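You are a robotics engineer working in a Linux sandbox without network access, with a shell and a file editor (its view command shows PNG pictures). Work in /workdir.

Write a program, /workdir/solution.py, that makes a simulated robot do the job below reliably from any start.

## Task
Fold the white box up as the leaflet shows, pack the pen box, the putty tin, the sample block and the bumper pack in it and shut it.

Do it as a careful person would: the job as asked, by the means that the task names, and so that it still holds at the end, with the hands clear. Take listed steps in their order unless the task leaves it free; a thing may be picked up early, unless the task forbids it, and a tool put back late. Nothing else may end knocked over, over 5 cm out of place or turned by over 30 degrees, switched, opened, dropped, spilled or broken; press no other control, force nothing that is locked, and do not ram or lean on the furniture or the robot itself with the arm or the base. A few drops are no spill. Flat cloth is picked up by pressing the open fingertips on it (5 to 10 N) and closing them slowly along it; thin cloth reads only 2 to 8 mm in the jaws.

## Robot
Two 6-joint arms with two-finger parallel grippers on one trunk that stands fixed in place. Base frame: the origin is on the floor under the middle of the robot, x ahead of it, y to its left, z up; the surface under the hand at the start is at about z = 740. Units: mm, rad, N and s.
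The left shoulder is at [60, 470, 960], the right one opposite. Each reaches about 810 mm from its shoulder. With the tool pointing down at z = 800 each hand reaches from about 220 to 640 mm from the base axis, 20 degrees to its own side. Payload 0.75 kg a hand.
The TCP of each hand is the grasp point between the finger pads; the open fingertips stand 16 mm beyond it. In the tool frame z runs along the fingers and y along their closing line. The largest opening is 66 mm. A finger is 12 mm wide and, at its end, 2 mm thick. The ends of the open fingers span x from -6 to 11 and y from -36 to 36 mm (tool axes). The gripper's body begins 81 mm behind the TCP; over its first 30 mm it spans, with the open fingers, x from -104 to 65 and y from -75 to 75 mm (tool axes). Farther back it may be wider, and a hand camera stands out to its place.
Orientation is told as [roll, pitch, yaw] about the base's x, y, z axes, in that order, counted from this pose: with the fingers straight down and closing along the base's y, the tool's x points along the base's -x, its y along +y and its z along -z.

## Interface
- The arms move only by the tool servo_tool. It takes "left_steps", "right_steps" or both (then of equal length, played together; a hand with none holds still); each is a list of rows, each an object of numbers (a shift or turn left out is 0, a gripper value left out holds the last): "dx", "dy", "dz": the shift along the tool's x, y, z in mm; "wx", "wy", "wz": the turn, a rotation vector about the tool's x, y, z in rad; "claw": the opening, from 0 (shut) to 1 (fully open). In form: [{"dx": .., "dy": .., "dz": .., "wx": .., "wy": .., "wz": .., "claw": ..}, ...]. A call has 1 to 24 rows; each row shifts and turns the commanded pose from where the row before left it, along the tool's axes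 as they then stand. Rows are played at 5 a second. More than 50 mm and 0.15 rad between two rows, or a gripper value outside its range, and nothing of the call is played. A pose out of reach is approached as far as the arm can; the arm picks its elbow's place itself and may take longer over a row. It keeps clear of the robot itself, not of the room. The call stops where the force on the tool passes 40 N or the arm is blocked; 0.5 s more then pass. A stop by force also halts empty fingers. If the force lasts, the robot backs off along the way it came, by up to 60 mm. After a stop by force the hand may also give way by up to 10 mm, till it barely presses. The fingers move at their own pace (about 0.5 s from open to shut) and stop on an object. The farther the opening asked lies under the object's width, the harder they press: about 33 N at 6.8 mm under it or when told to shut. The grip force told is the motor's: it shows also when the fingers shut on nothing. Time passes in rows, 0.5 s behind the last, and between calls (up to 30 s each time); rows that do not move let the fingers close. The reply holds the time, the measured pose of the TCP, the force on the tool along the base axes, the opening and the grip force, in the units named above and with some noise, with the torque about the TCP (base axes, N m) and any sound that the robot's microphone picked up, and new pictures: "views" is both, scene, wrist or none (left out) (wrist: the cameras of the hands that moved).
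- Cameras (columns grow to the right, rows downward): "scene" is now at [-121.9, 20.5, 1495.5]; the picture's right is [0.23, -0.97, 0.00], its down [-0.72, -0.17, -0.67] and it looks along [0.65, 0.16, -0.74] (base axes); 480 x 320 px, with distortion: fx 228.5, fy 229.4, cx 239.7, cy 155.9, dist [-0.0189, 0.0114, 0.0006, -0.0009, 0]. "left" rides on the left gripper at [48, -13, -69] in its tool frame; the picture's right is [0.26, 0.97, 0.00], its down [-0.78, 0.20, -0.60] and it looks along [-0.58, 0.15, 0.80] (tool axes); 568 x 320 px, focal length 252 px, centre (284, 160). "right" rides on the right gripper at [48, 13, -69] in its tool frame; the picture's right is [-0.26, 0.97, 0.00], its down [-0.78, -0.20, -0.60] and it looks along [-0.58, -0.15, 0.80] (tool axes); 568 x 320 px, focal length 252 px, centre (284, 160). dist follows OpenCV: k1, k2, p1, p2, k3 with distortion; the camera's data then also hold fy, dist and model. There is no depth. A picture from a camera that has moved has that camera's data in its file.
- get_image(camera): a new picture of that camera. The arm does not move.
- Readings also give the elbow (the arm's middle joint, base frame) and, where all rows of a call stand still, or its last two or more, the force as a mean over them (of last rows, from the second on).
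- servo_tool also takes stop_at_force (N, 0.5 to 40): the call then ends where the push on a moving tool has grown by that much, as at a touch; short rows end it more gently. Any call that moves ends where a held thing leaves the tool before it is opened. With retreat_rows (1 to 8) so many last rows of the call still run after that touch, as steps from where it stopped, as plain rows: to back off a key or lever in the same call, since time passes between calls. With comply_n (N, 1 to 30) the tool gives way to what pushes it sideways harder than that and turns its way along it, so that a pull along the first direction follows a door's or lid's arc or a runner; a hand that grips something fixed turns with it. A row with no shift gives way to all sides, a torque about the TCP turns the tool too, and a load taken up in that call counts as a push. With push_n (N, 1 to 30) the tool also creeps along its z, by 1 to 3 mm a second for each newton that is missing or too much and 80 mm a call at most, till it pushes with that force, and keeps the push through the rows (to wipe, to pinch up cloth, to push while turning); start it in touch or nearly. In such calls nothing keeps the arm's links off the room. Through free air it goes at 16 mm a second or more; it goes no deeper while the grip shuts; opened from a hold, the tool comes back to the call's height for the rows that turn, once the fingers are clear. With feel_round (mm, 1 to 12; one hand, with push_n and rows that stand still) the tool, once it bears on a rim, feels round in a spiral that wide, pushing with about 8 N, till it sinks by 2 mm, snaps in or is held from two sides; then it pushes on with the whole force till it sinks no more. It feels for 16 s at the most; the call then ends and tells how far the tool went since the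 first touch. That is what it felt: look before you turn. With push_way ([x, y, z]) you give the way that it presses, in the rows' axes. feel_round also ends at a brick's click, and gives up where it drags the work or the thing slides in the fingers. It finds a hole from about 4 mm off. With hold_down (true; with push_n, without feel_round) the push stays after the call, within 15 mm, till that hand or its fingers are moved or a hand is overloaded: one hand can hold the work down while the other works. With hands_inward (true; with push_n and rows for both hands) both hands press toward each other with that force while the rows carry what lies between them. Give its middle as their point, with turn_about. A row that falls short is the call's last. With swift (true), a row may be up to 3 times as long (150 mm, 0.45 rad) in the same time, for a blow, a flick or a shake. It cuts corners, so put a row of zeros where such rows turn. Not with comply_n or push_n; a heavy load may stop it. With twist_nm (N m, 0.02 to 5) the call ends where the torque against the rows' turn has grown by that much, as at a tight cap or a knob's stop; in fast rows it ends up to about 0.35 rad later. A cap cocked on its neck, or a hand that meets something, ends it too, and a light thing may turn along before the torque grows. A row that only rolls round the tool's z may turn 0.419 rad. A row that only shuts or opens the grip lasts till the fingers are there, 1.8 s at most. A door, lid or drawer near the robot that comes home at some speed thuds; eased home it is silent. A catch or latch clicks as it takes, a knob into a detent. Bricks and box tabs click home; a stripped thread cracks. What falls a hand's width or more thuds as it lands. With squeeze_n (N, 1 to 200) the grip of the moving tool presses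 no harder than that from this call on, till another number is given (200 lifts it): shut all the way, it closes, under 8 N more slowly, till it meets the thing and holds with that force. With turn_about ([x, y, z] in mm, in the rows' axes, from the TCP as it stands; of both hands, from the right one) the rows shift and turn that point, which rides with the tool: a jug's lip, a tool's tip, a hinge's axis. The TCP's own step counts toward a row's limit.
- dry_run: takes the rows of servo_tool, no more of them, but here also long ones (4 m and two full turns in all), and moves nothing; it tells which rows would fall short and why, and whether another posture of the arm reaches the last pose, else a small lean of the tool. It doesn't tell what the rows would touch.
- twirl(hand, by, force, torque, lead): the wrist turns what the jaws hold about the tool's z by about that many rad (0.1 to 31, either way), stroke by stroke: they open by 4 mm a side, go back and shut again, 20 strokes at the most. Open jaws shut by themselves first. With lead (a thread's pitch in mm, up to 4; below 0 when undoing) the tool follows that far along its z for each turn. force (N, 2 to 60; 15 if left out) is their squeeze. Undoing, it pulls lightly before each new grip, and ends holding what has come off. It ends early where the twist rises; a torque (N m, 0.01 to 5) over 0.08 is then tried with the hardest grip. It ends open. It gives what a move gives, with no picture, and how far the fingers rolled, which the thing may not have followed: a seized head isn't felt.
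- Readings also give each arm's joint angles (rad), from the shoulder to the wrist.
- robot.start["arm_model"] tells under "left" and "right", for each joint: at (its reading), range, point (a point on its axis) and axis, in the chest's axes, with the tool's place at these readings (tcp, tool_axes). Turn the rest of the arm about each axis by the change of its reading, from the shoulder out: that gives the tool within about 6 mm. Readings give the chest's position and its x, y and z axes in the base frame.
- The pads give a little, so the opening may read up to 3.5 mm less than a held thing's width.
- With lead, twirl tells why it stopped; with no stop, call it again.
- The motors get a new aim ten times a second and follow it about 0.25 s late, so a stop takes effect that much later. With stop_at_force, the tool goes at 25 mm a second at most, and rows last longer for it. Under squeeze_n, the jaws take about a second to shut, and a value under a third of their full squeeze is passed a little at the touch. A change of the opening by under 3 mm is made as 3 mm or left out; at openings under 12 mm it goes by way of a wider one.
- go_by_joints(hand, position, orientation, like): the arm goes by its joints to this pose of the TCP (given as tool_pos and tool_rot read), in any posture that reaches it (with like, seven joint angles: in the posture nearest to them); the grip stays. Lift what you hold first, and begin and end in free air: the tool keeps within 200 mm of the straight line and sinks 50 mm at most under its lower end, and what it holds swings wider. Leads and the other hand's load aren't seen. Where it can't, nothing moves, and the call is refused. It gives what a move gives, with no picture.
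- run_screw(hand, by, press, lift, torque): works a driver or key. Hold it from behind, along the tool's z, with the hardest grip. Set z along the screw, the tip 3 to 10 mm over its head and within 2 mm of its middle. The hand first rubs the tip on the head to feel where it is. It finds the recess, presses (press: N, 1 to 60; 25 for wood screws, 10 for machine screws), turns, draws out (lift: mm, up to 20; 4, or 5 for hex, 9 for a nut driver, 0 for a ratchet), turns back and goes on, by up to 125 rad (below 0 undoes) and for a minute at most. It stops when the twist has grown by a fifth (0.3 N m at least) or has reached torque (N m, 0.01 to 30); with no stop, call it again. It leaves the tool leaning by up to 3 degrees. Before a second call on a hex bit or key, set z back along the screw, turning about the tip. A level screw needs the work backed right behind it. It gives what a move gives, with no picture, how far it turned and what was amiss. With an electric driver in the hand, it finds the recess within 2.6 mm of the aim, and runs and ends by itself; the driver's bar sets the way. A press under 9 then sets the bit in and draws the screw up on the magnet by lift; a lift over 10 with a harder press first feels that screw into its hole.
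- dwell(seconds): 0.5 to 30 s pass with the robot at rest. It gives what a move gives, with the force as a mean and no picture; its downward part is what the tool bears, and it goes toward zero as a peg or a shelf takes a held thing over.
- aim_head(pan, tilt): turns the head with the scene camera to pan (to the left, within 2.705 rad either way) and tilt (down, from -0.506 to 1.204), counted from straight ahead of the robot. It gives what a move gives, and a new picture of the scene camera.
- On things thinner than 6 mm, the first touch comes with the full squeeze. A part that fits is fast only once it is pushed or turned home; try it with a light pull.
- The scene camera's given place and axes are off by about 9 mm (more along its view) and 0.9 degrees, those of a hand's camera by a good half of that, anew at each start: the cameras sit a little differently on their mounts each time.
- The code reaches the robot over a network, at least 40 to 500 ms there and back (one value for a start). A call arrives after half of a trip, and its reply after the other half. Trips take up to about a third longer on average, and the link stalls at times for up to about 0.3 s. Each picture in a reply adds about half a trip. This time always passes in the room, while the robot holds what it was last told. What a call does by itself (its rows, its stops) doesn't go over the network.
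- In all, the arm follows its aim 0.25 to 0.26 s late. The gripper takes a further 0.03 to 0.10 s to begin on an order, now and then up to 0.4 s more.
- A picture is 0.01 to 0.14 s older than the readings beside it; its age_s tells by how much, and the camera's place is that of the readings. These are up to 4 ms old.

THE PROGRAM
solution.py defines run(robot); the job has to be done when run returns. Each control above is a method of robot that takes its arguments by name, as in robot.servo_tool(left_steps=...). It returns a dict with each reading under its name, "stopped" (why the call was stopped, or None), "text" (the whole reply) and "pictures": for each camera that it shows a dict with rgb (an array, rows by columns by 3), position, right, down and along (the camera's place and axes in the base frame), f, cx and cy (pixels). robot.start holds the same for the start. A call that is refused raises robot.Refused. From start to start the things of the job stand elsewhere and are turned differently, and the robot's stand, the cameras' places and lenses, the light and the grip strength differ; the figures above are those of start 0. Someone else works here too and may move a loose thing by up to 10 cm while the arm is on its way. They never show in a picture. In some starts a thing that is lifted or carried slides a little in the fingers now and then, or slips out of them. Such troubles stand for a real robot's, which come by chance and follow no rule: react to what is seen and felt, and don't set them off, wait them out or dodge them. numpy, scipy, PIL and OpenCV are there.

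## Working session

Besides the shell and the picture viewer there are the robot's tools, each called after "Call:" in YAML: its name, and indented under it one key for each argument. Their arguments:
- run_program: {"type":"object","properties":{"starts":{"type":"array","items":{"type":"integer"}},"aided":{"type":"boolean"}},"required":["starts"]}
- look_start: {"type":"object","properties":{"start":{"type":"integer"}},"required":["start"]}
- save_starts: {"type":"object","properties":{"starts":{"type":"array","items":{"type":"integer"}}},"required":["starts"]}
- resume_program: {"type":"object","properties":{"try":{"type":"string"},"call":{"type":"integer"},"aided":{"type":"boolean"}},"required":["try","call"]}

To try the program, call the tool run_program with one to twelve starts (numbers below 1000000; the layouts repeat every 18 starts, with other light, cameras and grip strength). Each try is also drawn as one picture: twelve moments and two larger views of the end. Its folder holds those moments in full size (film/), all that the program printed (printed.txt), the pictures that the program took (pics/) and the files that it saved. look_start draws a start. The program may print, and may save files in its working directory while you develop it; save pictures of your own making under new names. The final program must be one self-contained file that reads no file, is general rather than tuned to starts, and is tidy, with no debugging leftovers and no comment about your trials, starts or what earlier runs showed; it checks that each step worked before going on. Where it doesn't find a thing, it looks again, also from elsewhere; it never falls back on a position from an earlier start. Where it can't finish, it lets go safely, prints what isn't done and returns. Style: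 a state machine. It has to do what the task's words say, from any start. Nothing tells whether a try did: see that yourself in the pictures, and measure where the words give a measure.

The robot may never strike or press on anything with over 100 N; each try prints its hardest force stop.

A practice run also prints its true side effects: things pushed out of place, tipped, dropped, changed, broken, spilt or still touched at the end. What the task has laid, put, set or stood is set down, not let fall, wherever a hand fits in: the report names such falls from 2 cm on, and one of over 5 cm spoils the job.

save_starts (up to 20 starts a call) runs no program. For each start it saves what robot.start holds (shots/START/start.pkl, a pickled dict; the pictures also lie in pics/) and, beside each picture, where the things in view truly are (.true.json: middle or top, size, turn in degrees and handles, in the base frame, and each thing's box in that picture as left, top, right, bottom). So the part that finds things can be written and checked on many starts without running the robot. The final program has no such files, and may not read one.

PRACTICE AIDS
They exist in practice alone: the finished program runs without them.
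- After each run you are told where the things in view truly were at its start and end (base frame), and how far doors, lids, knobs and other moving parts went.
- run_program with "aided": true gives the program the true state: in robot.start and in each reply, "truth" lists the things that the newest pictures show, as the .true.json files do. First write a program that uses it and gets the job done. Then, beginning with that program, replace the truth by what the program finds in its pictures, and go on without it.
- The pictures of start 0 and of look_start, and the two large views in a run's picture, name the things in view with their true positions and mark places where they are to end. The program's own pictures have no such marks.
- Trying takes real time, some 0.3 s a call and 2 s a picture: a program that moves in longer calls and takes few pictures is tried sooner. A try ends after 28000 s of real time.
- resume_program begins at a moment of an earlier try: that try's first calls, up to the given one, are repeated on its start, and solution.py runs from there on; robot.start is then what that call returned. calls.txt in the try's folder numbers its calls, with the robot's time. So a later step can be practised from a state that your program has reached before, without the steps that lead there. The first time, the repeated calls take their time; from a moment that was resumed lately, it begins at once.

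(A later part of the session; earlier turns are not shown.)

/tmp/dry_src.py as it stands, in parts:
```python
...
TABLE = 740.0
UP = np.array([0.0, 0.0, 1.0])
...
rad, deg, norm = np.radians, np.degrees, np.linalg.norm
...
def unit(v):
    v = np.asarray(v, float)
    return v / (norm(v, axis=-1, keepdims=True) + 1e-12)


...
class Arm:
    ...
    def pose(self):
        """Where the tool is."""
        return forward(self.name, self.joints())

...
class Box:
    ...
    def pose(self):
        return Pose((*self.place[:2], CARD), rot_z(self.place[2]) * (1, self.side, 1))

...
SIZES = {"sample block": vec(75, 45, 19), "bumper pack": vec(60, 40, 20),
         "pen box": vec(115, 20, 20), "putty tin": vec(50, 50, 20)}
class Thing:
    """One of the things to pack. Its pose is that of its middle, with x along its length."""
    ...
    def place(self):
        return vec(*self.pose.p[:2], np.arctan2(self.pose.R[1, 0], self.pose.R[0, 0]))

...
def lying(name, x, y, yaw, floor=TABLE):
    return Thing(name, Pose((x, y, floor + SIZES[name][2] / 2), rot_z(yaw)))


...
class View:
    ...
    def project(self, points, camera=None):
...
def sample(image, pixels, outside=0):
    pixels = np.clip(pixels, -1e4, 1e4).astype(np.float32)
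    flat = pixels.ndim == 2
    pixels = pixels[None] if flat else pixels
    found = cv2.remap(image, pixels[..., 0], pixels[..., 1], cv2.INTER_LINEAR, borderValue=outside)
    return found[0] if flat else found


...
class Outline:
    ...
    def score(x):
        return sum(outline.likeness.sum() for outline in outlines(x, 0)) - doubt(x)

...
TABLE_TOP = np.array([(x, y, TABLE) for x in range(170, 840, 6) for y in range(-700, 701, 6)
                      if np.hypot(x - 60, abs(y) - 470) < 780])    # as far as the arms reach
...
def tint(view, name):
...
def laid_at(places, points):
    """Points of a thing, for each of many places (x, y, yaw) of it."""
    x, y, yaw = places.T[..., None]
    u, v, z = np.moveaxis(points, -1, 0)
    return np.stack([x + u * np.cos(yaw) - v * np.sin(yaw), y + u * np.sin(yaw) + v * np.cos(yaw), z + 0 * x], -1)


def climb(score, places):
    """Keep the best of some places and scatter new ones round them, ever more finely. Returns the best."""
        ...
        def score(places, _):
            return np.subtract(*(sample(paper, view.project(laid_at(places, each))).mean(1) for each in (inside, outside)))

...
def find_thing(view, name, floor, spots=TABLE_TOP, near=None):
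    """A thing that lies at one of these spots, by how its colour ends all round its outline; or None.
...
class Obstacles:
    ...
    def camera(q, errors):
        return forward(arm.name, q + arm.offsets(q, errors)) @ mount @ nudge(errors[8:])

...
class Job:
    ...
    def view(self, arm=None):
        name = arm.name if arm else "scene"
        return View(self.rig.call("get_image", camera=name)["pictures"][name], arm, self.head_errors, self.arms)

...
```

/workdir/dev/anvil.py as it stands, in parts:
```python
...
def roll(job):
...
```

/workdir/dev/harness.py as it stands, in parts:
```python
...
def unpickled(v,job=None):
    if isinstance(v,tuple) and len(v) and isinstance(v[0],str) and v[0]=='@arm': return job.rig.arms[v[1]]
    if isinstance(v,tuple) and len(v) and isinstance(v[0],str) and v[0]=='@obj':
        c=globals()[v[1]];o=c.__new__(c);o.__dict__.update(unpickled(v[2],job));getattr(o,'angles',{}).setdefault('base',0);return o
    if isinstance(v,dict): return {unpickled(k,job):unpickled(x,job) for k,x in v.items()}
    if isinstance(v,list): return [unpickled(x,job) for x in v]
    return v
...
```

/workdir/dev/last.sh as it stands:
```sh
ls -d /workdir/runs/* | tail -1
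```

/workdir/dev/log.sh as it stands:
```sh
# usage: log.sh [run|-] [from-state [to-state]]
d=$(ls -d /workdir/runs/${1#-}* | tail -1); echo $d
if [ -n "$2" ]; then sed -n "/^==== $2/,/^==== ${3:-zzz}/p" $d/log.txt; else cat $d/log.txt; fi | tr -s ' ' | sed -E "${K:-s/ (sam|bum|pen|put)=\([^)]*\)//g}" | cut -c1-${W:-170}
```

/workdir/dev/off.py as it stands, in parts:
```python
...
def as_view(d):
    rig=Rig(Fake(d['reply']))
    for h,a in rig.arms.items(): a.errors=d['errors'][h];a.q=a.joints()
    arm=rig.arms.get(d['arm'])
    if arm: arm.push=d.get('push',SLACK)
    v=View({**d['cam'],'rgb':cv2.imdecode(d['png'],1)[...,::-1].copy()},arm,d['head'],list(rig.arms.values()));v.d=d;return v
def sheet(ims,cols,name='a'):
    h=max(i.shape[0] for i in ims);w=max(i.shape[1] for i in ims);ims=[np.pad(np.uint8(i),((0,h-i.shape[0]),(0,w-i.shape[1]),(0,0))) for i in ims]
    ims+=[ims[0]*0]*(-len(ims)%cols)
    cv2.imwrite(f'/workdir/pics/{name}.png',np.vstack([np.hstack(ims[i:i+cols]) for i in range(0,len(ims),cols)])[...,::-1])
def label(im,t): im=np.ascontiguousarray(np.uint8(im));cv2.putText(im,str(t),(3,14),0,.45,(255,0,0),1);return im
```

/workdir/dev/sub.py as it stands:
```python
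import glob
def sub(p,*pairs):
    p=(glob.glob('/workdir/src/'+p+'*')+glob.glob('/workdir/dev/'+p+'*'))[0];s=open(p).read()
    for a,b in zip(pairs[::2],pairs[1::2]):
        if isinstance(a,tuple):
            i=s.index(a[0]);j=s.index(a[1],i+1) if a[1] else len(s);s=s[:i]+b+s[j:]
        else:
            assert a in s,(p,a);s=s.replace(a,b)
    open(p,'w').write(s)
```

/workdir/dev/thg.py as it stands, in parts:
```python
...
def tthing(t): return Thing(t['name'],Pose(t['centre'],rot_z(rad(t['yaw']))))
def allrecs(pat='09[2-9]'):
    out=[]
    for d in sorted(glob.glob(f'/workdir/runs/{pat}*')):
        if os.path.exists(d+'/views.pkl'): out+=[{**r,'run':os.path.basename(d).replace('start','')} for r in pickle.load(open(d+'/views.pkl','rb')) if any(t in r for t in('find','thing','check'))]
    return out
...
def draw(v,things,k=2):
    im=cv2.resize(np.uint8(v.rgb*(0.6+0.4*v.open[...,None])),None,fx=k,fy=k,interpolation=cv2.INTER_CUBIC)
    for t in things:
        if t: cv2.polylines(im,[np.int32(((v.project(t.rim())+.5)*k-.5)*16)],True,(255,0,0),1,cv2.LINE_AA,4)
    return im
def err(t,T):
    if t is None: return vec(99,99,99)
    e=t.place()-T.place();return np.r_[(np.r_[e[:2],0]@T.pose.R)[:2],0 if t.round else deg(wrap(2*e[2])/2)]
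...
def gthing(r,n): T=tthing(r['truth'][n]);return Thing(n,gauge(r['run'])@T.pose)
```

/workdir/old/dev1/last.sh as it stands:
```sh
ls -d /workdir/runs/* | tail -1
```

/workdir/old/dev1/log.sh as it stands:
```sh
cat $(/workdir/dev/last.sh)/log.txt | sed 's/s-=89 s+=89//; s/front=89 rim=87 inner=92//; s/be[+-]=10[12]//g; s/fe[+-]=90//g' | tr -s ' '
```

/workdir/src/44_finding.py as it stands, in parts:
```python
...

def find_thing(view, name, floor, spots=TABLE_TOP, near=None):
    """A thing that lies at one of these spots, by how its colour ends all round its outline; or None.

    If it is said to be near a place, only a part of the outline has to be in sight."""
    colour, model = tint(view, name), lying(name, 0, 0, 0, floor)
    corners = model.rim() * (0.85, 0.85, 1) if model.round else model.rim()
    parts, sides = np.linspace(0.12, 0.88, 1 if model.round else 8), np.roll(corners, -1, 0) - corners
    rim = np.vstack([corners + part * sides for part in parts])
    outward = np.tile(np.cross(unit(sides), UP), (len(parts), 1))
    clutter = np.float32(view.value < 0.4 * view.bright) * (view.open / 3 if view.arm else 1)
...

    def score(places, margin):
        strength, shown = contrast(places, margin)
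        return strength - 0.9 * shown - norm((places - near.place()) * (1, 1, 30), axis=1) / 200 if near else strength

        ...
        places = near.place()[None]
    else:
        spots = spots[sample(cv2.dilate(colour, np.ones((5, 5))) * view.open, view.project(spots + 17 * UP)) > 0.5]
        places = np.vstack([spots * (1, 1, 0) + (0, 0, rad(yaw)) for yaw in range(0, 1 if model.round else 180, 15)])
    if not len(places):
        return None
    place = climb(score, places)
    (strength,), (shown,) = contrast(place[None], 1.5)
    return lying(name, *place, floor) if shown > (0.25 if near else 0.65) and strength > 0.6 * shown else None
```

```bash
cd /workdir; K=s/x/x/ bash dev/log.sh 102_start31 "clear_table+ " "clear_table++ " | grep -E "see|best|!!!|put=" | head -14; K=s/x/x/ bash dev/log.sh 102_start34 "clear_table " "clear_table+ " | grep -E "see|best|!!!|bum=" | head; bash dev/log.sh 102_start35 "stand_lid " "shut_lid+ " | cut -c1-150
```

```text
 see put [ 1.3 -0.2]
 72 L16 -211,301,56 e0,0,-1 F-2,2,0 o66 g0 put=(306,224,750,y-91,t0)
 see put near None
 see put None
 see put None
 see put None
 see put [ 1.1 -0.4]
 see put near None
 see put None
 see put None
 see put [ 0.8 -0.5]
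 see put near None
 see put None
 see put None
 see bum [-1. -1.5]
 see bum near None
 see bum [-0.7 0.6]
 see bum near None
 see bum [-0.2 -0. ]
 see bum near None
 see bum [-0.4 0.4]
 see bum near None
 see bum [-1.4 0.2]
 see bum near None
/workdir/runs/102_start35
==== stand_lid call 626 t 1337 ns=92 fs=89 nfe=90 ffe=90 nbe=96 fbe=101 nw=93 fw=98 front=89 rim=91 inner=88 back=20 lid=6 flap=60 B=(410,-30,y10,t0)
 best r grip_wall.stroke [45, 1] 1.0
 627 R22 -77,-114,115 e-3,-1,-1 F1,1,2 o30 g0 
 628 R6 -95,-79,61 e-2,-2,-2 F-1,-2,1 o30 g0 
 629 R6 -91,-46,31 e1,-1,0 F-1,-2,1 o30 g0 ns=90 back=21 B=(409,-27,y9,t0)
 630 R4 -92,-44,32 e0,1,1 F-2,-2,1 o2 g26 B=(399,-36,y3,t0)
 631 L10 52,144,224 e0,-1,2 F0,0,-2 o66 g0 B=(399,-36,y2,t0)
 633 get_image
 look s58 e-0.5,22.5,0.5 inner:99/88 back:30/21 flap:91/60
 635 L22 -5,318,174 e-1,1,0 F4,0,-2 o66 g0
 636 L5 1,322,85 e1,2,-1 F-3,0,2 o66 g0 
 637 L4 0,297,69 e0,1,0 F-2,1,2 o66 g0 
 638 L15 0,175,187 e0,1,-1 P1,-1,-1 F1,0,-2 o66 g0 back=48 lid=20 B=(400,-36,y2,t0)
 639 L8 1,89,189 e1,1,1 P2,-2,-1 F-2,3,0 o66 g0 ns=89 back=66 lid=28
 640 L5 1,67,145 e1,1,0 P1,-2,-1 F-2,4,1 o66 g0 back=75
 641 L4 0,64,106 e0,1,-2 P1,-2,-1 F-1,2,2 o66 g0 back=82
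 642 L2 1,57,98 e1,-1,3 P1,-3,-1 F-3,3,2 o66 g0 back=87
 643 dwell [l F-2,3,2] back=88
 644 L16 0,169,73 e0,1,0 F1,0,2 o66 g0 back=40 lid=10
 645 L2 1,194,90 e1,2,0 F3,-2,-3 o66 g0 
 646 R4 -91,-39,32 e0,3,0 F-1,0,0 o20 g0 
 647 R3 -93,-92,81 e0,0,0 F2,2,-3 o20 g0 
 648 R12 -48,-110,156 e-1,-1,0 F0,1,-2 o65 g0 
 look s32 e-2.3,24.0,0.3 inner:99/88 back:44/40 lid:17/10 flap:99/60
==== shut_lid call 652 t 1398 ns=89 fs=89 nfe=90 ffe=90 nbe=96 fbe=101 nw=93 fw=98 front=89 rim=91 inner=88 back=40 lid=10 flap=60 B=(400,-36,y2,t0)
 653 R9 0,-90,78 e0,-1,0 F0,0,1 o65 g0 
 654 R4 0,-90,55 e0,-1,1 F1,1,2 o65 g0 
 655 R2 -6,-96,40 e-6,-7,-13 P0,0,-12 F-1,0,4 o66 g0 
 656 L16 -2,243,52 e-2,1,0 F1,1,0 o66 g0 [r F-0,0,4] 
 657 L4 0,213,53 e0,1,1 F-2,2,1 o66 g0 
 658 L9 1,116,87 e1,1,-1 P1,-1,-1 F-4,3,2 o66 g0 [r F0,-0,1] back=59 lid=14 B=(401,-66,y1,t0)
 659 L3 1,89,71 e1,1,0 P1,-1,-1 F-2,3,3 o66 g0 back=69 lid=16
 660 L2 0,78,58 e0,1,0 P1,-2,-2 F-2,3,2 o66 g0 back=73 lid=17 B=(401,-69,y2,t0)
 661 L3 1,74,56 e1,-1,0 P1,-2,-2 F0,1,-2 o66 g0 B=(401,-77,y2,t0)
 662 R10 0,-146,84 e0,0,1 F3,2,-2 o65 g0 [l F0,1,-3] B=(402,-78,y2,t0)
 663 L2 0,73,56 e0,0,1 P0,-1,-1 F-2,4,2 o66 g0 B=(402,-80,y2,t0)
 664 L2 1,72,53 e1,1,-1 P1,-2,-2 F-3,4,1 o66 g0 back=74 B=(402,-82,y2,t0)
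 665 get_image [l F-3,4,1] back=73
 look s-7 e-0.4,74.6,-0.1 inner:99/88 back:91/73 lid:27/17
!!!! shut_lid 667 Trouble('the box is not where it was') ['shut_lid:1933', 'look:1212', 'require:35'] ns=89 fs=89 nfe=90 ffe=90 nbe=96 fbe=101 nw=93 f
 668 L1 2,73,54 e1,1,0 F1,0,-1 o66 g0 back=71 B=(402,-84,y2,t0)
 669 L4 2,73,54 e0,1,0 F0,-1,-2 o66 g0 
 670 L12 0,100,131 e-1,1,0 F1,1,-3 o66 g0 back=63 lid=16 B=(402,-85,y2,t0)
 671 R1 -3,-147,83 e-1,0,-1 F3,2,-2 o65 g0 
 672 L16 -85,496,244 e0,-1,1 F3,-1,1 o66 g0 back=38 lid=10
 674 R21 -115,-464,244 e-1,-1,1 F2,0,1 o65 g0 
 677 R11 -75,-203,176 e-1,1,-1 F0,1,2 o65 g0 
 678 L11 -48,278,234 e-2,-1,-2 F-3,2,-2 o66 g0 
 look s188 e-0.5,0.4,0.3 inner:99/88 back:104/38 lid:76/10 flap:90/60
 look s165 e0.2,-0.8,0.1 inner:101/88 back:34/38 lid:15/10
 look s154 e0.5,-1.2,0.1 inner:101/88 flap:67/60
 look s168 e0.5,-0.3,0.1 inner:100/88 back:33/38 lid:16/10
 look s163 e0.8,0.9,0.2 rim:84/91 inner:97/88 back:29/38 lid:22/10
 look s155 e-0.1,1.6,0.2 inner:99/88 back:118/38 lid:73/10 flap:107/60
 look s175 e-0.6,-0.4,0.2 inner:99/88 back:94/38 lid:86/10 flap:77/60
 682 L11 -82,570,243 e0,0,0 F3,0,1 o66 g0 
 best r grip_wall.stroke [0, 1] 1.0
 683 R11 -93,0,78 e-1,0,0 F-3,-4,1 o30 g0 
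 684 R6 -93,0,31 e-1,0,-1 F0,0,1 o30 g0 
 685 R4 -93,-1,31 e-1,-1,-1 F-1,-1,5 o2 g26 B=(400,-85,y2,t0)
 686 R10 -93,-3,33 e-1,-3,-1 F-3,-6,-2 o2 g26 B=(409,-17,y-1,t1)
 687 R4 -92,-1,34 e0,-1,0 F-2,-4,1 o24 g0 B=(409,-16,y-1,t0)
 688 R2 -94,1,87 e-2,1,2 F0,-1,-2 o24 g0 
 689 R5 -60,-52,176 e-2,0,1 F3,5,-1 o65 g0 
 look s105 e-1.3,0.1,0.3 inner:99/88 back:103/38 lid:76/10
 693 R20 -103,-463,244 e1,1,1 F2,-1,0 o65 g0 
==== shut_lid+ call 694 t 1491 ns=89 fs=89 nfe=90 ffe=90 nbe=96 fbe=101 nw=93 fw=98 front=89 rim=91 inner=88 back=38 lid=10 flap=60 B=(409,-16,y-1,t0)
```

```bash
cd /workdir; K=s/x/x/ bash dev/log.sh 102_start35 "pack " "stand_lid " | awk '/^ 5(0[0-9]|1[0-3]) /||/^ 5(5[5-9]) /||/B=/||/see|best|heard/' | cut -c1-170 | grep -v '^!!!'
```

```text
==== pack call 476 t 1011 ns=89 fs=89 nfe=90 ffe=90 nbe=97 fbe=102 nw=93 fw=98 front=89 rim=91 inner=88 back=26 lid=9 flap=59 B=(400,-9,y1,t0)
 see sam [0.4 2.5]
 see sam near [0.6 2.7]
 497 R4 -34,-39,3 e-1,-3,-7 P0,0,-7 F3,4,7 o54 g1 fbe=101 back=25 B=(400,-12,y1,t0) sam=(372,-51,752,y-179,t0)
 see sam [-0.7 0. ]
 501 R15 59,-286,97 e1,0,-1 F6,3,0 o66 g0 
 see bum [2.3 0.6]
 503 R22 29,-315,79 e0,0,1 F4,2,-1 o66 g0 
 504 R22 -7,-333,67 e0,-1,2 F3,1,-2 o66 g0 
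 505 R6 -20,-332,63 e0,0,1 F3,2,-1 o66 g0 
 see bum near [2.3 0.6]
 507 R8 -7,-338,10 e1,0,1 F-2,-1,2 o66 g0 
 508 R4 -6,-339,9 e2,0,0 F-2,-1,0 o40 g8 
 510 R6 -7,-340,68 e1,-1,-1 F0,-1,-2 o40 g8 bum=(400,-350,809,y1,t0)
 511 R15 73,-182,107 e31,-192,18 F-1,-2,-1 o18 g0 STOP stopped in row 7 (right hand): the held thing left the tool; the commanded pose is no heard: thud bum=(468,-248,750
 512 L1 -96,497,243 e-2,1,0 F3,-1,1 o66 g0 
 513 R1 75,-182,117 e2,1,10 F2,1,-2 o0 g10 
 see bum [0.8 2. ]
 see bum near [1.1 1.4]
 see bum [-2.7 0.8]
 see pen [-5.6 -2.5]
 see pen near [-0.7 2.6]
 555 L8 -17,490,5 e1,0,0 F-1,0,2 o44 g0 
 556 L4 -16,491,5 e2,1,0 F-2,0,2 o19 g8 pen=(370,474,750,y-138,t0)
 558 L6 -16,493,66 e1,2,1 F0,0,-3 o19 g9 pen=(368,476,811,y-137,t0)
 559 L22 64,288,215 e58,225,66 F-1,0,0 o0 g20 STOP stopped in row 12 (left hand): the held thing left the tool; the commanded pose is no heard: thud pen=(451,307,750,y-17
 see pen None
 see pen None
 see pen [-1.3 1.6]
 see pen [-4.4 2.2]
 588 L22 74,324,57 e0,0,0 F-5,3,2 o43 g0 back=24 lid=8 B=(399,-13,y2,t0) sam=(371,-52,752,y-177,t0) bum=(441,-1,753,y3,t0)
 see pen near [-3.8 0.2]
 590 L8 56,319,5 e0,1,0 F1,1,1 o43 g0 back=20 lid=7 flap=61 B=(397,-27,y8,t0) sam=(373,-68,752,y-172,t0) bum=(438,-11,753,y8,t0)
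 591 L4 56,318,4 e-1,0,-2 F-1,1,4 o19 g8 B=(396,-27,y8,t0) bum=(438,-12,753,y8,t0) pen=(451,306,750,y-170,t90)
 593 L6 58,318,65 e1,0,0 F-1,1,-3 o19 g9 flap=60 B=(396,-27,y9,t0) sam=(373,-68,752,y-171,t0) pen=(452,307,811,y-170,t90)
 see pen [-3.3 -1. ]
 see put None
 see put None
 see put None
 see put [-1.9 0.4]
 see put near [-1.9 4.7]
 620 L3 50,-47,15 e0,-2,6 F-6,5,6 o48 g10 B=(403,-29,y10,t0) sam=(380,-71,753,y-170,t0) bum=(444,-13,753,y9,t0) put=(450,-61,761,y-168,t1)
 621 L1 47,-45,7 e-3,0,-2 P0,0,-7 F2,-6,10 o48 g9 lid=6 B=(406,-30,y10,t0) sam=(381,-72,752,y-169,t0) bum=(447,-13,753,y10,t0) put=(448,-59,753,y-168,t0)
 622 L4 46,-44,7 e-4,0,-2 P0,0,-7 F0,-1,-1 o58 g0 nbe=96 B=(410,-30,y10,t0) sam=(377,-76,752,y-167,t0) bum=(449,-13,753,y9,t0) put=(450,-59,753,y-168,t0)
 see put [0.5 0.9]
==== stand_lid call 626 t 1337 ns=92 fs=89 nfe=90 ffe=90 nbe=96 fbe=101 nw=93 fw=98 front=89 rim=91 inner=88 back=20 lid=6 flap=60 B=(410,-30,y10,t0)
```

```bash
cd /workdir; export OMP_NUM_THREADS=1; cat > /tmp/nf.py <<'E'
exec(open('/workdir/dev/thg.py').read())
ims=[];cnt=collections.Counter()
for r in allrecs('10[12]'):
    n=r.get('check') or r.get('thing')
    if not n or n not in r['things']: continue
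    v=as_view(r);K=unpickled(r['things'])[n];T=tthing(r['truth'][n]);fl=TABLE+3*(T.pose.p[2]>751.5)
    t=find_thing(v,n,fl,near=K) if 'check' in r else find_thing(v,n,fl,TABLE_TOP[norm(TABLE_TOP-K.pose.p,axis=1)<150])
    if t is None:
        cnt[r['run'],n]+=1
        if cnt[r['run'],n]<=(1 if '34' in r['run'] else 4): ims.append(label(draw(v,[T],0.63),f"{r['run']} {r['n']} {n} {'near'*('check' in r)}"))
print(cnt);sheet(ims,4)
E
python3 /tmp/nf.py
```

```text
Counter({('102_31', 'putty tin'): 50, ('102_34', 'bumper pack'): 20, ('102_35', 'bumper pack'): 4, ('102_35', 'putty tin'): 3, ('102_28', 'putty tin'): 2, ('101_26', 'bumper pack'): 1, ('102_28', 'bumper pack'): 1, ('102_32', 'bumper pack'): 1, ('102_33', 'pen box'): 1, ('102_33', 'bumper pack'): 1, ('102_36', 'putty tin'): 1})
```

View /workdir/pics/a.png

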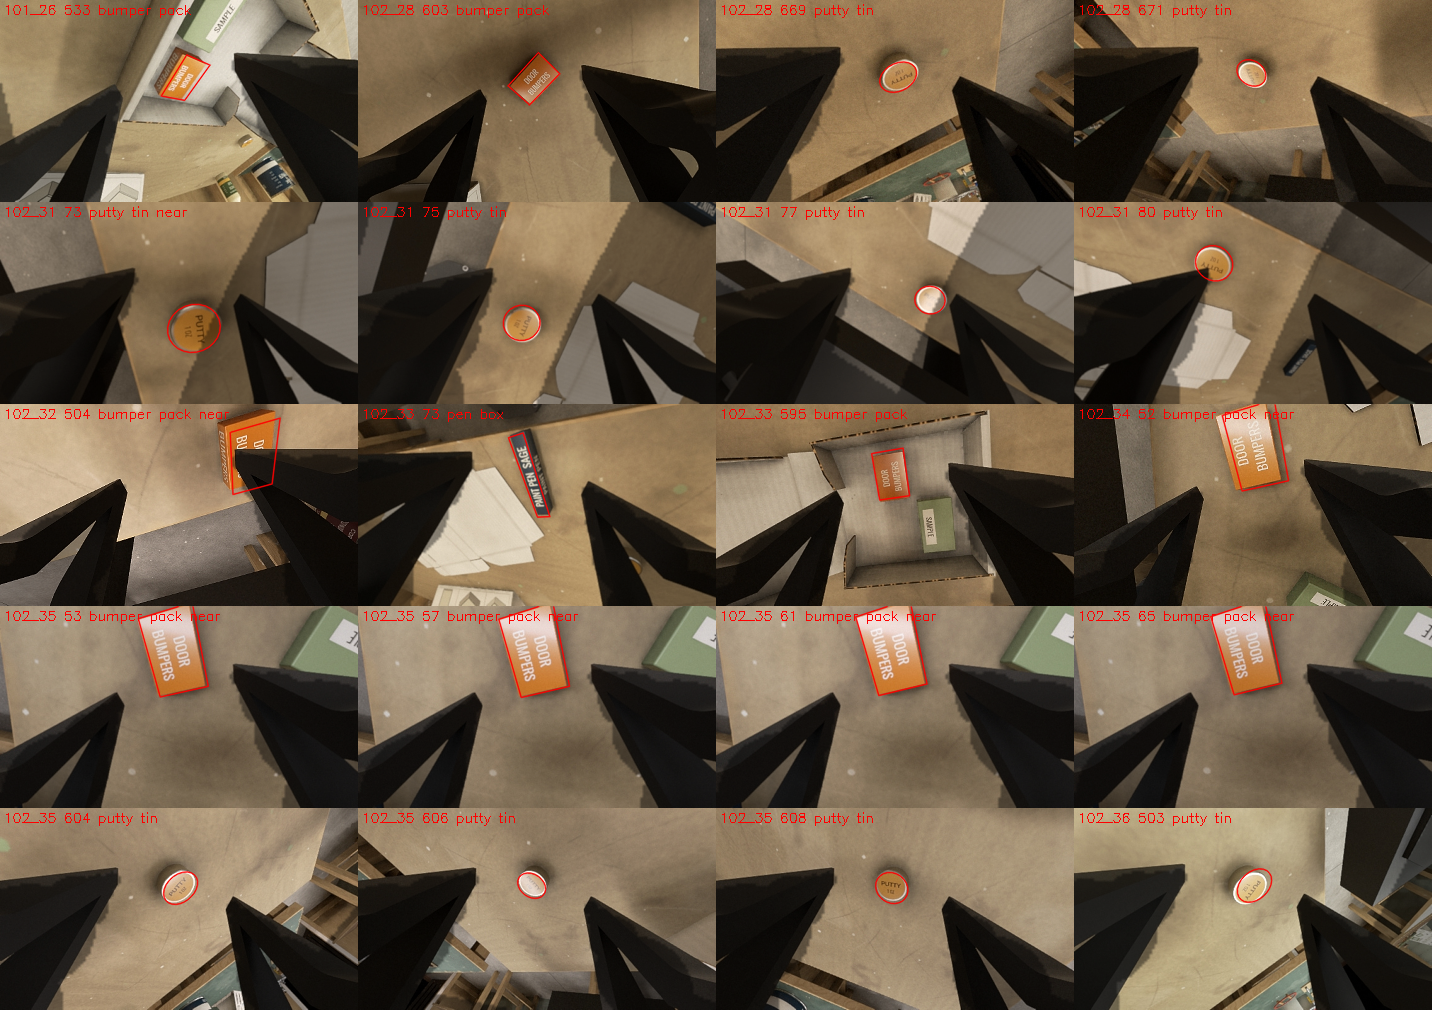

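```bash
cd /workdir/dev; export OMP_NUM_THREADS=1; python3 - <<'E'
from sub import sub
sub('40_','''        tangents = (middles ** 2).sum(1) - radii ** 2
        met = rays @ middles[tangents > 0].T > np.sqrt(tangents[tangents > 0])
''','''        apart = norm(middles, axis=1) > radii + 15
        met = rays @ middles[apart].T > np.sqrt((middles[apart] ** 2).sum(1) - radii[apart] ** 2)
''')
E
cat > the.py <<'E'
# evaluate find_thing on recorded views
exec(open('/workdir/dev/thg.py').read())
import multiprocessing as mp
R=[];cnt=collections.Counter()
for r in allrecs('09[4-9]')+allrecs('1[0-9][0-9]'):
    if not r['truth']: continue
    n=r.get('check') or r.get('thing');k='near' if 'check' in r else 'hand' if n else 'scene'
    if n and (n not in r['things'] or n not in r['fresh']): continue
    cnt[r['run'],n,k]+=1
    if cnt[r['run'],n,k]<=(7 if n else 4) and r['state']!='survey': R+=[(r,m,k) for m in ([n] if n else SIZES) if m in r['fresh']]
K=sys.argv[1:] or ['near','hand','scene'];R=[x for x in R if x[2] in K]
def go(i):
    r,n,k=R[i];v=as_view(r);T=gthing(r,n);fl=TABLE+3*(T.pose.p[2]>751.5);G=unpickled(r['things']).get(n);fp=[]
    def f(n,G): return find_thing(v,n,fl,near=G) if k=='near' else find_thing(v,n,fl,TABLE_TOP[norm(TABLE_TOP-G.pose.p,axis=1)<150]) if k=='hand' else find_thing(v,n,fl)
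    t0=time.process_time();t=f(n,G);dt=time.process_time()-t0;s=DBG[:]
    if k!='scene':
        for m in SIZES:
            if m!=n and m in r['truth']:
                DBG[:]=[0,1];u=f(m,Thing(m,G.pose))
                if len(DBG)>2 and norm(DBG[2][:2]-gthing(r,m).pose.p[:2])>25: fp.append((round(DBG[0]/DBG[1],2),m,bool(u)))
    return t and t.place(),err(t,T),s,fp,dt,(G and norm(G.pose.p-T.pose.p))
import inspect as I_;DBG=[0,1]
src=open('/workdir/src/44_finding.py').read();src=src[src.index('def find_thing'):].replace('    return lying(name, *place','    DBG[:]=[strength,shown+1e-9,place]\n    return lying(name, *place');exec(src)
with mp.Pool(2) as p: O=p.map(go,range(len(R)))
ims=[]
for k in K:
    X=[(x,o) for x,o in zip(R,O) if x[2]==k and not (k=='scene' and x[0]['truth'][x[1]]['centre'][2]>751.5)]
    for n in SIZES:
        Y=[o for x,o in X if x[1]==n and not(k=='near' and o[5]>15)];E=np.array([o[1] for o in Y if o[0] is not None]);S=[o[2][0]/o[2][1] for o in Y]
        print(f'{k:5} {n:13} n {len(Y)} miss {len(Y)-len(E)} rms',np.sqrt((E**2).mean(0)),'max',abs(E).max(0),'s p5 %.2f med %.2f'%tuple(np.percentile(S,[5,50])))
    F=sorted([(f,x[0]['run'],x[0]['n'],x[1]) for x,o in X for f in o[3]])[::-1];print('  false',sum(f[0][2] for f in F),len(F),F[:4],'t %.2f'%np.mean([o[4] for x,o in X]))
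    for (r,n,k),o in X:
        moved=k=='near' and o[5]>15
        if (o[0] is None and not moved) or (o[0] is not None and (abs(o[1])>((12,12,20) if k=='scene' else (6,6,6))).any()):
            v=as_view(r);ims.append(label(draw(v,[o[0] is not None and lying(n,*o[0])],.63),f"{r['run']} {r['n']} {n[:3]} {k} {o[2][0]/o[2][1]:.2f} {o[1].round()}"))
print(len(ims))
if ims: sheet(ims[:20],4)
E
time python3 the.py
```

```text
near  sample block  n 21 miss 0 rms [3.1 2.3 0.6] max [6.8 5.2 1.7] s p5 0.94 med 0.99
near  bumper pack   n 35 miss 11 rms [1.9 2.1 0.6] max [4.8 4.  1.6] s p5 0.52 med 0.91
near  pen box       n 24 miss 0 rms [3.6 2.  0.4] max [8.3 3.8 0.9] s p5 0.77 med 1.00
near  putty tin     n 28 miss 7 rms [1.8 2.6 0. ] max [3.7 4.9 0. ] s p5 0.11 med 0.98
  false 0 339 [((0.39, 'putty tin', False), '102_29', 474, 'bumper pack'), ((0.33, 'putty tin', False), '102_32', 52, 'bumper pack'), ((0.33, 'putty tin', False), '101_26', 502, 'bumper pack'), ((0.32, 'bumper pack', False), '098_4', 69, 'putty tin')] t 0.02
hand  sample block  n 34 miss 0 rms [1.7 2.  0.7] max [3.9 5.2 1.6] s p5 0.89 med 0.97
hand  bumper pack   n 50 miss 3 rms [1.1 1.8 0.6] max [2.5 3.5 1.6] s p5 0.60 med 0.96
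hand  pen box       n 45 miss 3 rms [3.2 1.9 0.6] max [11.   4.5  1.7] s p5 0.60 med 0.81
hand  putty tin     n 47 miss 13 rms [1.6 1.9 0. ] max [4.6 3.9 0. ] s p5 0.13 med 0.97
  false 0 357 [((0.96, 'pen box', False), '102_32', 541, 'putty tin'), ((0.95, 'putty tin', False), '102_36', 453, 'sample block'), ((0.91, 'pen box', False), '102_35', 502, 'bumper pack'), ((0.88, 'pen box', False), '100_26', 499, 'bumper pack')] t 0.04
scene sample block  n 67 miss 0 rms [3.  2.5 4.2] max [ 7.1  7.2 13.8] s p5 0.80 med 0.95
scene bumper pack   n 67 miss 0 rms [2.2 2.2 3.5] max [ 4.4  4.3 12.2] s p5 0.89 med 0.98
scene pen box       n 68 miss 0 rms [2.9 2.8 2.7] max [7.4 8.3 4.8] s p5 0.75 med 0.94
scene putty tin     n 69 miss 0 rms [2.2 2.1 0. ] max [5.2 6.2 0. ] s p5 0.91 med 0.95
  false 0 0 [] t 0.40
45
real	1m19.254s
user	2m20.347s
sys	0m14.181s
```

```bash
cd /workdir/dev; export OMP_NUM_THREADS=1; python3 - <<'E'
from sub import sub
sub('44_',('    """A thing that lies at one','    def score(places, margin):\n        strength'),'''    """A thing that lies at one of these spots, by its colour and by the edges all round its outline; or None.

    If it is said to be near a place, only a part of the outline has to be in sight."""
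    colour, model = tint(view, name), lying(name, 0, 0, 0, floor)
    corners = model.rim()
    parts = [0.5] if model.round else np.linspace(0.12, 0.88, 8)
    sides = np.roll(corners, -1, 0) - corners
    rim = np.vstack([corners + part * sides for part in parts])
    outward = np.tile(np.cross(unit(sides), UP), (len(parts), 1))
    clutter = np.float32(view.value < 0.4 * view.bright) * (view.open / 6 if view.arm else 1)

    def contrast(places, margin):
        top, normals = laid_at(places, rim), laid_at(places * (0, 0, 1), outward)
        rays = view.camera.p - top
        outline = top - model.size[2] * UP * ((normals * rays).sum(2, keepdims=True) > 0)
        margin = np.maximum(margin, 1.3 * norm(rays, axis=2, keepdims=True) / view.focal[0])
        inner, outer, around = (view.project(outline + by * normals) for by in (-margin, margin, 22))
        label = view.project(top - (margin + 4) * normals) if model.round else inner
        shown = sample(view.open, inner) * sample(view.open, outer)
        step = np.tanh(sample(colour, label) - sample(colour, outer))
        if view.arm:    # from close by the edges are sharp, while glare may take the colour away
            change = norm(sample(view.shades, inner) - sample(view.shades, outer), axis=2)
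            step = 0.35 * step + 0.65 * np.tanh(7 * change - 0.2)
        return (shown * step - sample(clutter, around)).mean(1), shown.mean(1)

''',"strength > 0.6 * shown else","strength > 0.5 * shown else")
sub('the',"find_thing(v,n,fl,TABLE_TOP[norm(TABLE_TOP-G.pose.p,axis=1)<150]) if","(find_thing(v,n,fl,TABLE_TOP[norm(TABLE_TOP-G.pose.p,axis=1)<150]) or find_thing(v,n,fl,near=G)) if")
E
python3 the.py
```

```text
near  sample block  n 21 miss 0 rms [3.2 2.5 0.6] max [6.8 5.6 1.4] s p5 0.74 med 0.98
near  bumper pack   n 35 miss 0 rms [1.6 1.9 0.6] max [4.8 3.8 1.4] s p5 0.83 med 0.97
near  pen box       n 24 miss 0 rms [3.5 1.9 0.4] max [8.3 3.8 0.8] s p5 0.97 med 1.00
near  putty tin     n 28 miss 0 rms [2.3 2.3 0. ] max [6.5 5.6 0. ] s p5 0.69 med 0.89
  false 89 339 [((0.7, 'sample block', True), '102_29', 474, 'bumper pack'), ((0.7, 'pen box', True), '102_29', 458, 'sample block'), ((0.69, 'putty tin', True), '102_29', 474, 'bumper pack'), ((0.64, 'bumper pack', True), '101_26', 484, 'sample block')] t 0.02
hand  sample block  n 34 miss 0 rms [1.7 2.  0.7] max [3.6 4.9 1.7] s p5 0.79 med 0.89
hand  bumper pack   n 50 miss 0 rms [1.3 1.8 0.7] max [5.1 4.2 2.1] s p5 0.85 med 0.99
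hand  pen box       n 45 miss 0 rms [2.4 1.9 0.5] max [8.9 4.5 1.6] s p5 0.81 med 0.91
hand  putty tin     n 47 miss 1 rms [1.8 1.7 0. ] max [4.5 3.6 0. ] s p5 0.63 med 0.90
  false 107 458 [((0.85, 'putty tin', True), '098_6', 523, 'pen box'), ((0.83, 'putty tin', True), '101_26', 481, 'sample block'), ((0.81, 'putty tin', True), '100_25', 70, 'bumper pack'), ((0.81, 'putty tin', True), '098_6', 472, 'sample block')] t 0.05
scene sample block  n 67 miss 0 rms [3.  2.5 4.2] max [ 7.1  7.2 13.8] s p5 0.80 med 0.95
scene bumper pack   n 67 miss 0 rms [2.2 2.2 3.5] max [ 4.4  4.3 12.2] s p5 0.89 med 0.98
scene pen box       n 68 miss 0 rms [2.9 2.8 2.7] max [7.4 8.3 4.8] s p5 0.75 med 0.94
scene putty tin     n 69 miss 0 rms [116.2   9.5   0. ] max [557.8  45.1   0. ] s p5 0.94 med 0.97
  false 0 0 [] t 0.42
11
```

View /workdir/pics/a.png

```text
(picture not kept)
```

```bash
cd /workdir/dev; export OMP_NUM_THREADS=1; python3 - <<'E'
from sub import sub
sub('44_',('def find_thing',None),'''def find_thing(view, name, last=None, within=0):
    """A thing, by its colour and by the edges all round its outline; or None.

    It is sought all over the table, or within some way of where it last was. If that is 0, a part of it will do."""
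    floor = last.rim(-1)[0, 2] if last else TABLE
    colour, model, in_place = tint(view, name), lying(name, 0, 0, 0, floor), last and not within
    corners = model.rim()
    parts = [0.5] if model.round else np.linspace(0.12, 0.88, 8)
    sides = np.roll(corners, -1, 0) - corners
    rim = np.vstack([corners + part * sides for part in parts])
    outward = np.tile(np.cross(unit(sides), UP), (len(parts), 1))
    clutter = np.float32(view.value < 0.4 * view.bright) * (view.open / 6 if view.arm else 1)

    def contrast(places, margin):
        top, normals = laid_at(places, rim), laid_at(places * (0, 0, 1), outward)
        rays = view.camera.p - top
        outline = top - model.size[2] * UP * ((normals * rays).sum(2, keepdims=True) > 0)
        label = top - 3.6 * normals if model.round else outline
        margin = np.maximum(margin, 1.3 * norm(rays, axis=2, keepdims=True) / view.focal[0])
        inner, outer, around = (view.project(label + by * normals) for by in (-margin, margin, 22))
        shown = sample(view.open, inner) * sample(view.open, outer)
        step = np.tanh(sample(colour, inner) - sample(colour, outer))
        if view.arm:    # from close by the edges are sharp, while glare may take the colour away
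            shades = [sample(view.shades, view.project(outline + by * margin * normals)) for by in (-1, 1, 3)]
            across, beyond = norm(np.diff(shades, axis=0), axis=3)
            step = 0.35 * step + 0.65 * np.tanh(7 * (across - 1.5 * beyond) - 0.1)
        return (shown * step - sample(clutter, around)).mean(1), shown.mean(1)

    def score(places, margin):
        strength, shown = contrast(places, margin)
        if in_place:
            return strength - 0.9 * shown - norm((places - last.place()) * (1, 1, 30), axis=1) / 200
        return strength

    spots = TABLE_TOP[norm(TABLE_TOP - last.pose.p, axis=1) < within] if last else TABLE_TOP
    places = [last.place()] if last else []
    if len(spots):
        spots = spots[sample(cv2.dilate(colour, np.ones((5, 5))) * view.open, view.project(spots + 17 * UP)) > 0.5]
        places += [(x, y, rad(yaw)) for x, y, _ in spots for yaw in range(0, 1 if model.round else 180, 15)]
    if not places:
        return None
    place = climb(score, np.array(places))
    (strength,), (shown,) = contrast(place[None], 1.5)
    return lying(name, *place, floor) if shown > (0.25 if in_place else 0.65) and strength > 0.58 * shown else None
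''')
sub('the',("    def f(n,G)","    t0="),"    def f(n,G): return find_thing(v,n) if k=='scene' else find_thing(v,n,lying(n,*G.place(),fl),150*(k=='hand'))\n",
"if len(DBG)>2 and","if len(DBG)>2 and DBG[1]>(.25 if k=='near' else .65) and")
E
python3 the.py
```

```text
near  sample block  n 21 miss 0 rms [3.1 2.4 0.5] max [6.5 5.5 1.1] s p5 0.61 med 0.91
near  bumper pack   n 35 miss 1 rms [1.6 1.9 0.6] max [4.6 3.6 1.3] s p5 0.69 med 0.87
near  pen box       n 24 miss 0 rms [3.  1.9 0.3] max [6.4 3.8 0.6] s p5 0.94 med 1.00
near  putty tin     n 28 miss 4 rms [2.1 2.3 0. ] max [6.7 5.1 0. ] s p5 0.44 med 0.69
  false 0 339 [((0.57, 'sample block', False), '102_29', 474, 'bumper pack'), ((0.52, 'pen box', False), '102_32', 508, 'bumper pack'), ((0.48, 'sample block', False), '097_3', 474, 'bumper pack'), ((0.47, 'sample block', False), '102_32', 52, 'bumper pack')] t 0.04
hand  sample block  n 34 miss 11 rms [2.5 2.  0.7] max [5.7 4.9 2. ] s p5 0.41 med 0.68
hand  bumper pack   n 50 miss 1 rms [1.3 1.9 0.6] max [5.  3.8 1.6] s p5 0.78 med 0.99
hand  pen box       n 45 miss 1 rms [1.9 1.9 0.5] max [6.5 4.4 1.3] s p5 0.63 med 0.89
hand  putty tin     n 47 miss 18 rms [1.7 2.1 0. ] max [4.5 4.8 0. ] s p5 0.48 med 0.60
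  false 0 381 [((0.51, 'bumper pack', False), '102_36', 53, 'sample block'), ((0.49, 'pen box', False), '097_12', 530, 'putty tin'), ((0.49, 'pen box', False), '094_3', 47, 'bumper pack'), ((0.48, 'sample block', False), '100_26', 514, 'bumper pack')] t 0.07
scene sample block  n 67 miss 0 rms [3.  2.5 4.2] max [ 7.1  7.2 13.8] s p5 0.80 med 0.95
scene bumper pack   n 67 miss 0 rms [2.2 2.2 3.5] max [ 4.4  4.3 12.2] s p5 0.89 med 0.98
scene pen box       n 68 miss 0 rms [2.9 2.8 2.7] max [7.4 8.3 4.8] s p5 0.75 med 0.94
scene putty tin     n 69 miss 0 rms [2.1 2.1 0. ] max [5.3 6.1 0. ] s p5 0.91 med 0.95
  false 0 0 [] t 0.47
41
```

```bash
cd /workdir/dev; export OMP_NUM_THREADS=1; python3 - <<'E'
from sub import sub
sub('the',"exec(src)","""
if 'P' in os.environ:
    w,k,b,c,o=eval(os.environ['P']);src=src.replace('0.35 * step + 0.65 * np.tanh(7 * (across - 1.5 * beyond) - 0.1)',f'{w}*step+{1-w}*np.tanh({k}*np.maximum(across-{b}*beyond-{c},0))').replace('(-1, 1, 3)',str(o))
exec(src)""","ims=[]\n","""ims=[]
if 'P' in os.environ:
    S=np.array([o[2][0]/o[2][1] for x,o in zip(R,O) if o[5]<15]);F=np.array([f[0] for o in O for f in o[3]]);E=np.array([o[1] for o in O if o[0] is not None]);print(os.environ['P'],'true',(100*np.sort(S)[[0,1,2,5,10,25]]).round(),'false',100*np.sort(F)[[-1,-2,-3,-6,-11,-26]],np.sqrt((E**2).mean(0)));sys.exit()
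""")
E
for P in "0.35,7,1.5,0,(-1,1,3)" "0.35,10,1,0.02,(-1,1,3)" "0.35,12,1.5,0.02,(-1.2,1.4,3.5)" "0.35,20,1.5,0.03,(-1.2,1.4,3.5)" "0.45,12,1,0.03,(-1.2,1.4,3.5)" "0.25,14,1.3,0.03,(-1.2,1.4,3.5)" "0.35,12,1.5,0.04,(-1.5,2,4)"; do P=$P python3 the.py near hand; done
```

```text
0.35,7,1.5,0,(-1,1,3) true [52. 52. 53. 54. 57. 63.] false [59. 58. 58. 55. 51. 48.] [2.  2.  0.5]
0.35,10,1,0.02,(-1,1,3) true [56. 59. 59. 61. 63. 71.] false [62. 60. 60. 59. 57. 53.] [2.  2.  0.5]
0.35,12,1.5,0.02,(-1.2,1.4,3.5) true [57. 58. 59. 60. 64. 69.] false [69. 63. 63. 60. 57. 55.] [2.  2.  0.6]
0.35,20,1.5,0.03,(-1.2,1.4,3.5) true [59. 60. 62. 62. 66. 72.] false [66. 66. 65. 63. 58. 56.] [2.  2.  0.6]
0.45,12,1,0.03,(-1.2,1.4,3.5) true [53. 53. 54. 56. 62. 73.] false [64. 62. 62. 61. 55. 51.] [2.  2.  0.5]
0.25,14,1.3,0.03,(-1.2,1.4,3.5) true [58. 62. 63. 67. 69. 72.] false [77. 71. 70. 67. 66. 65.] [2.1 2.  0.6]
0.35,12,1.5,0.04,(-1.5,2,4) true [58. 59. 59. 63. 66. 73.] false [70. 69. 69. 67. 64. 59.] [2.1 2.  0.6]
```

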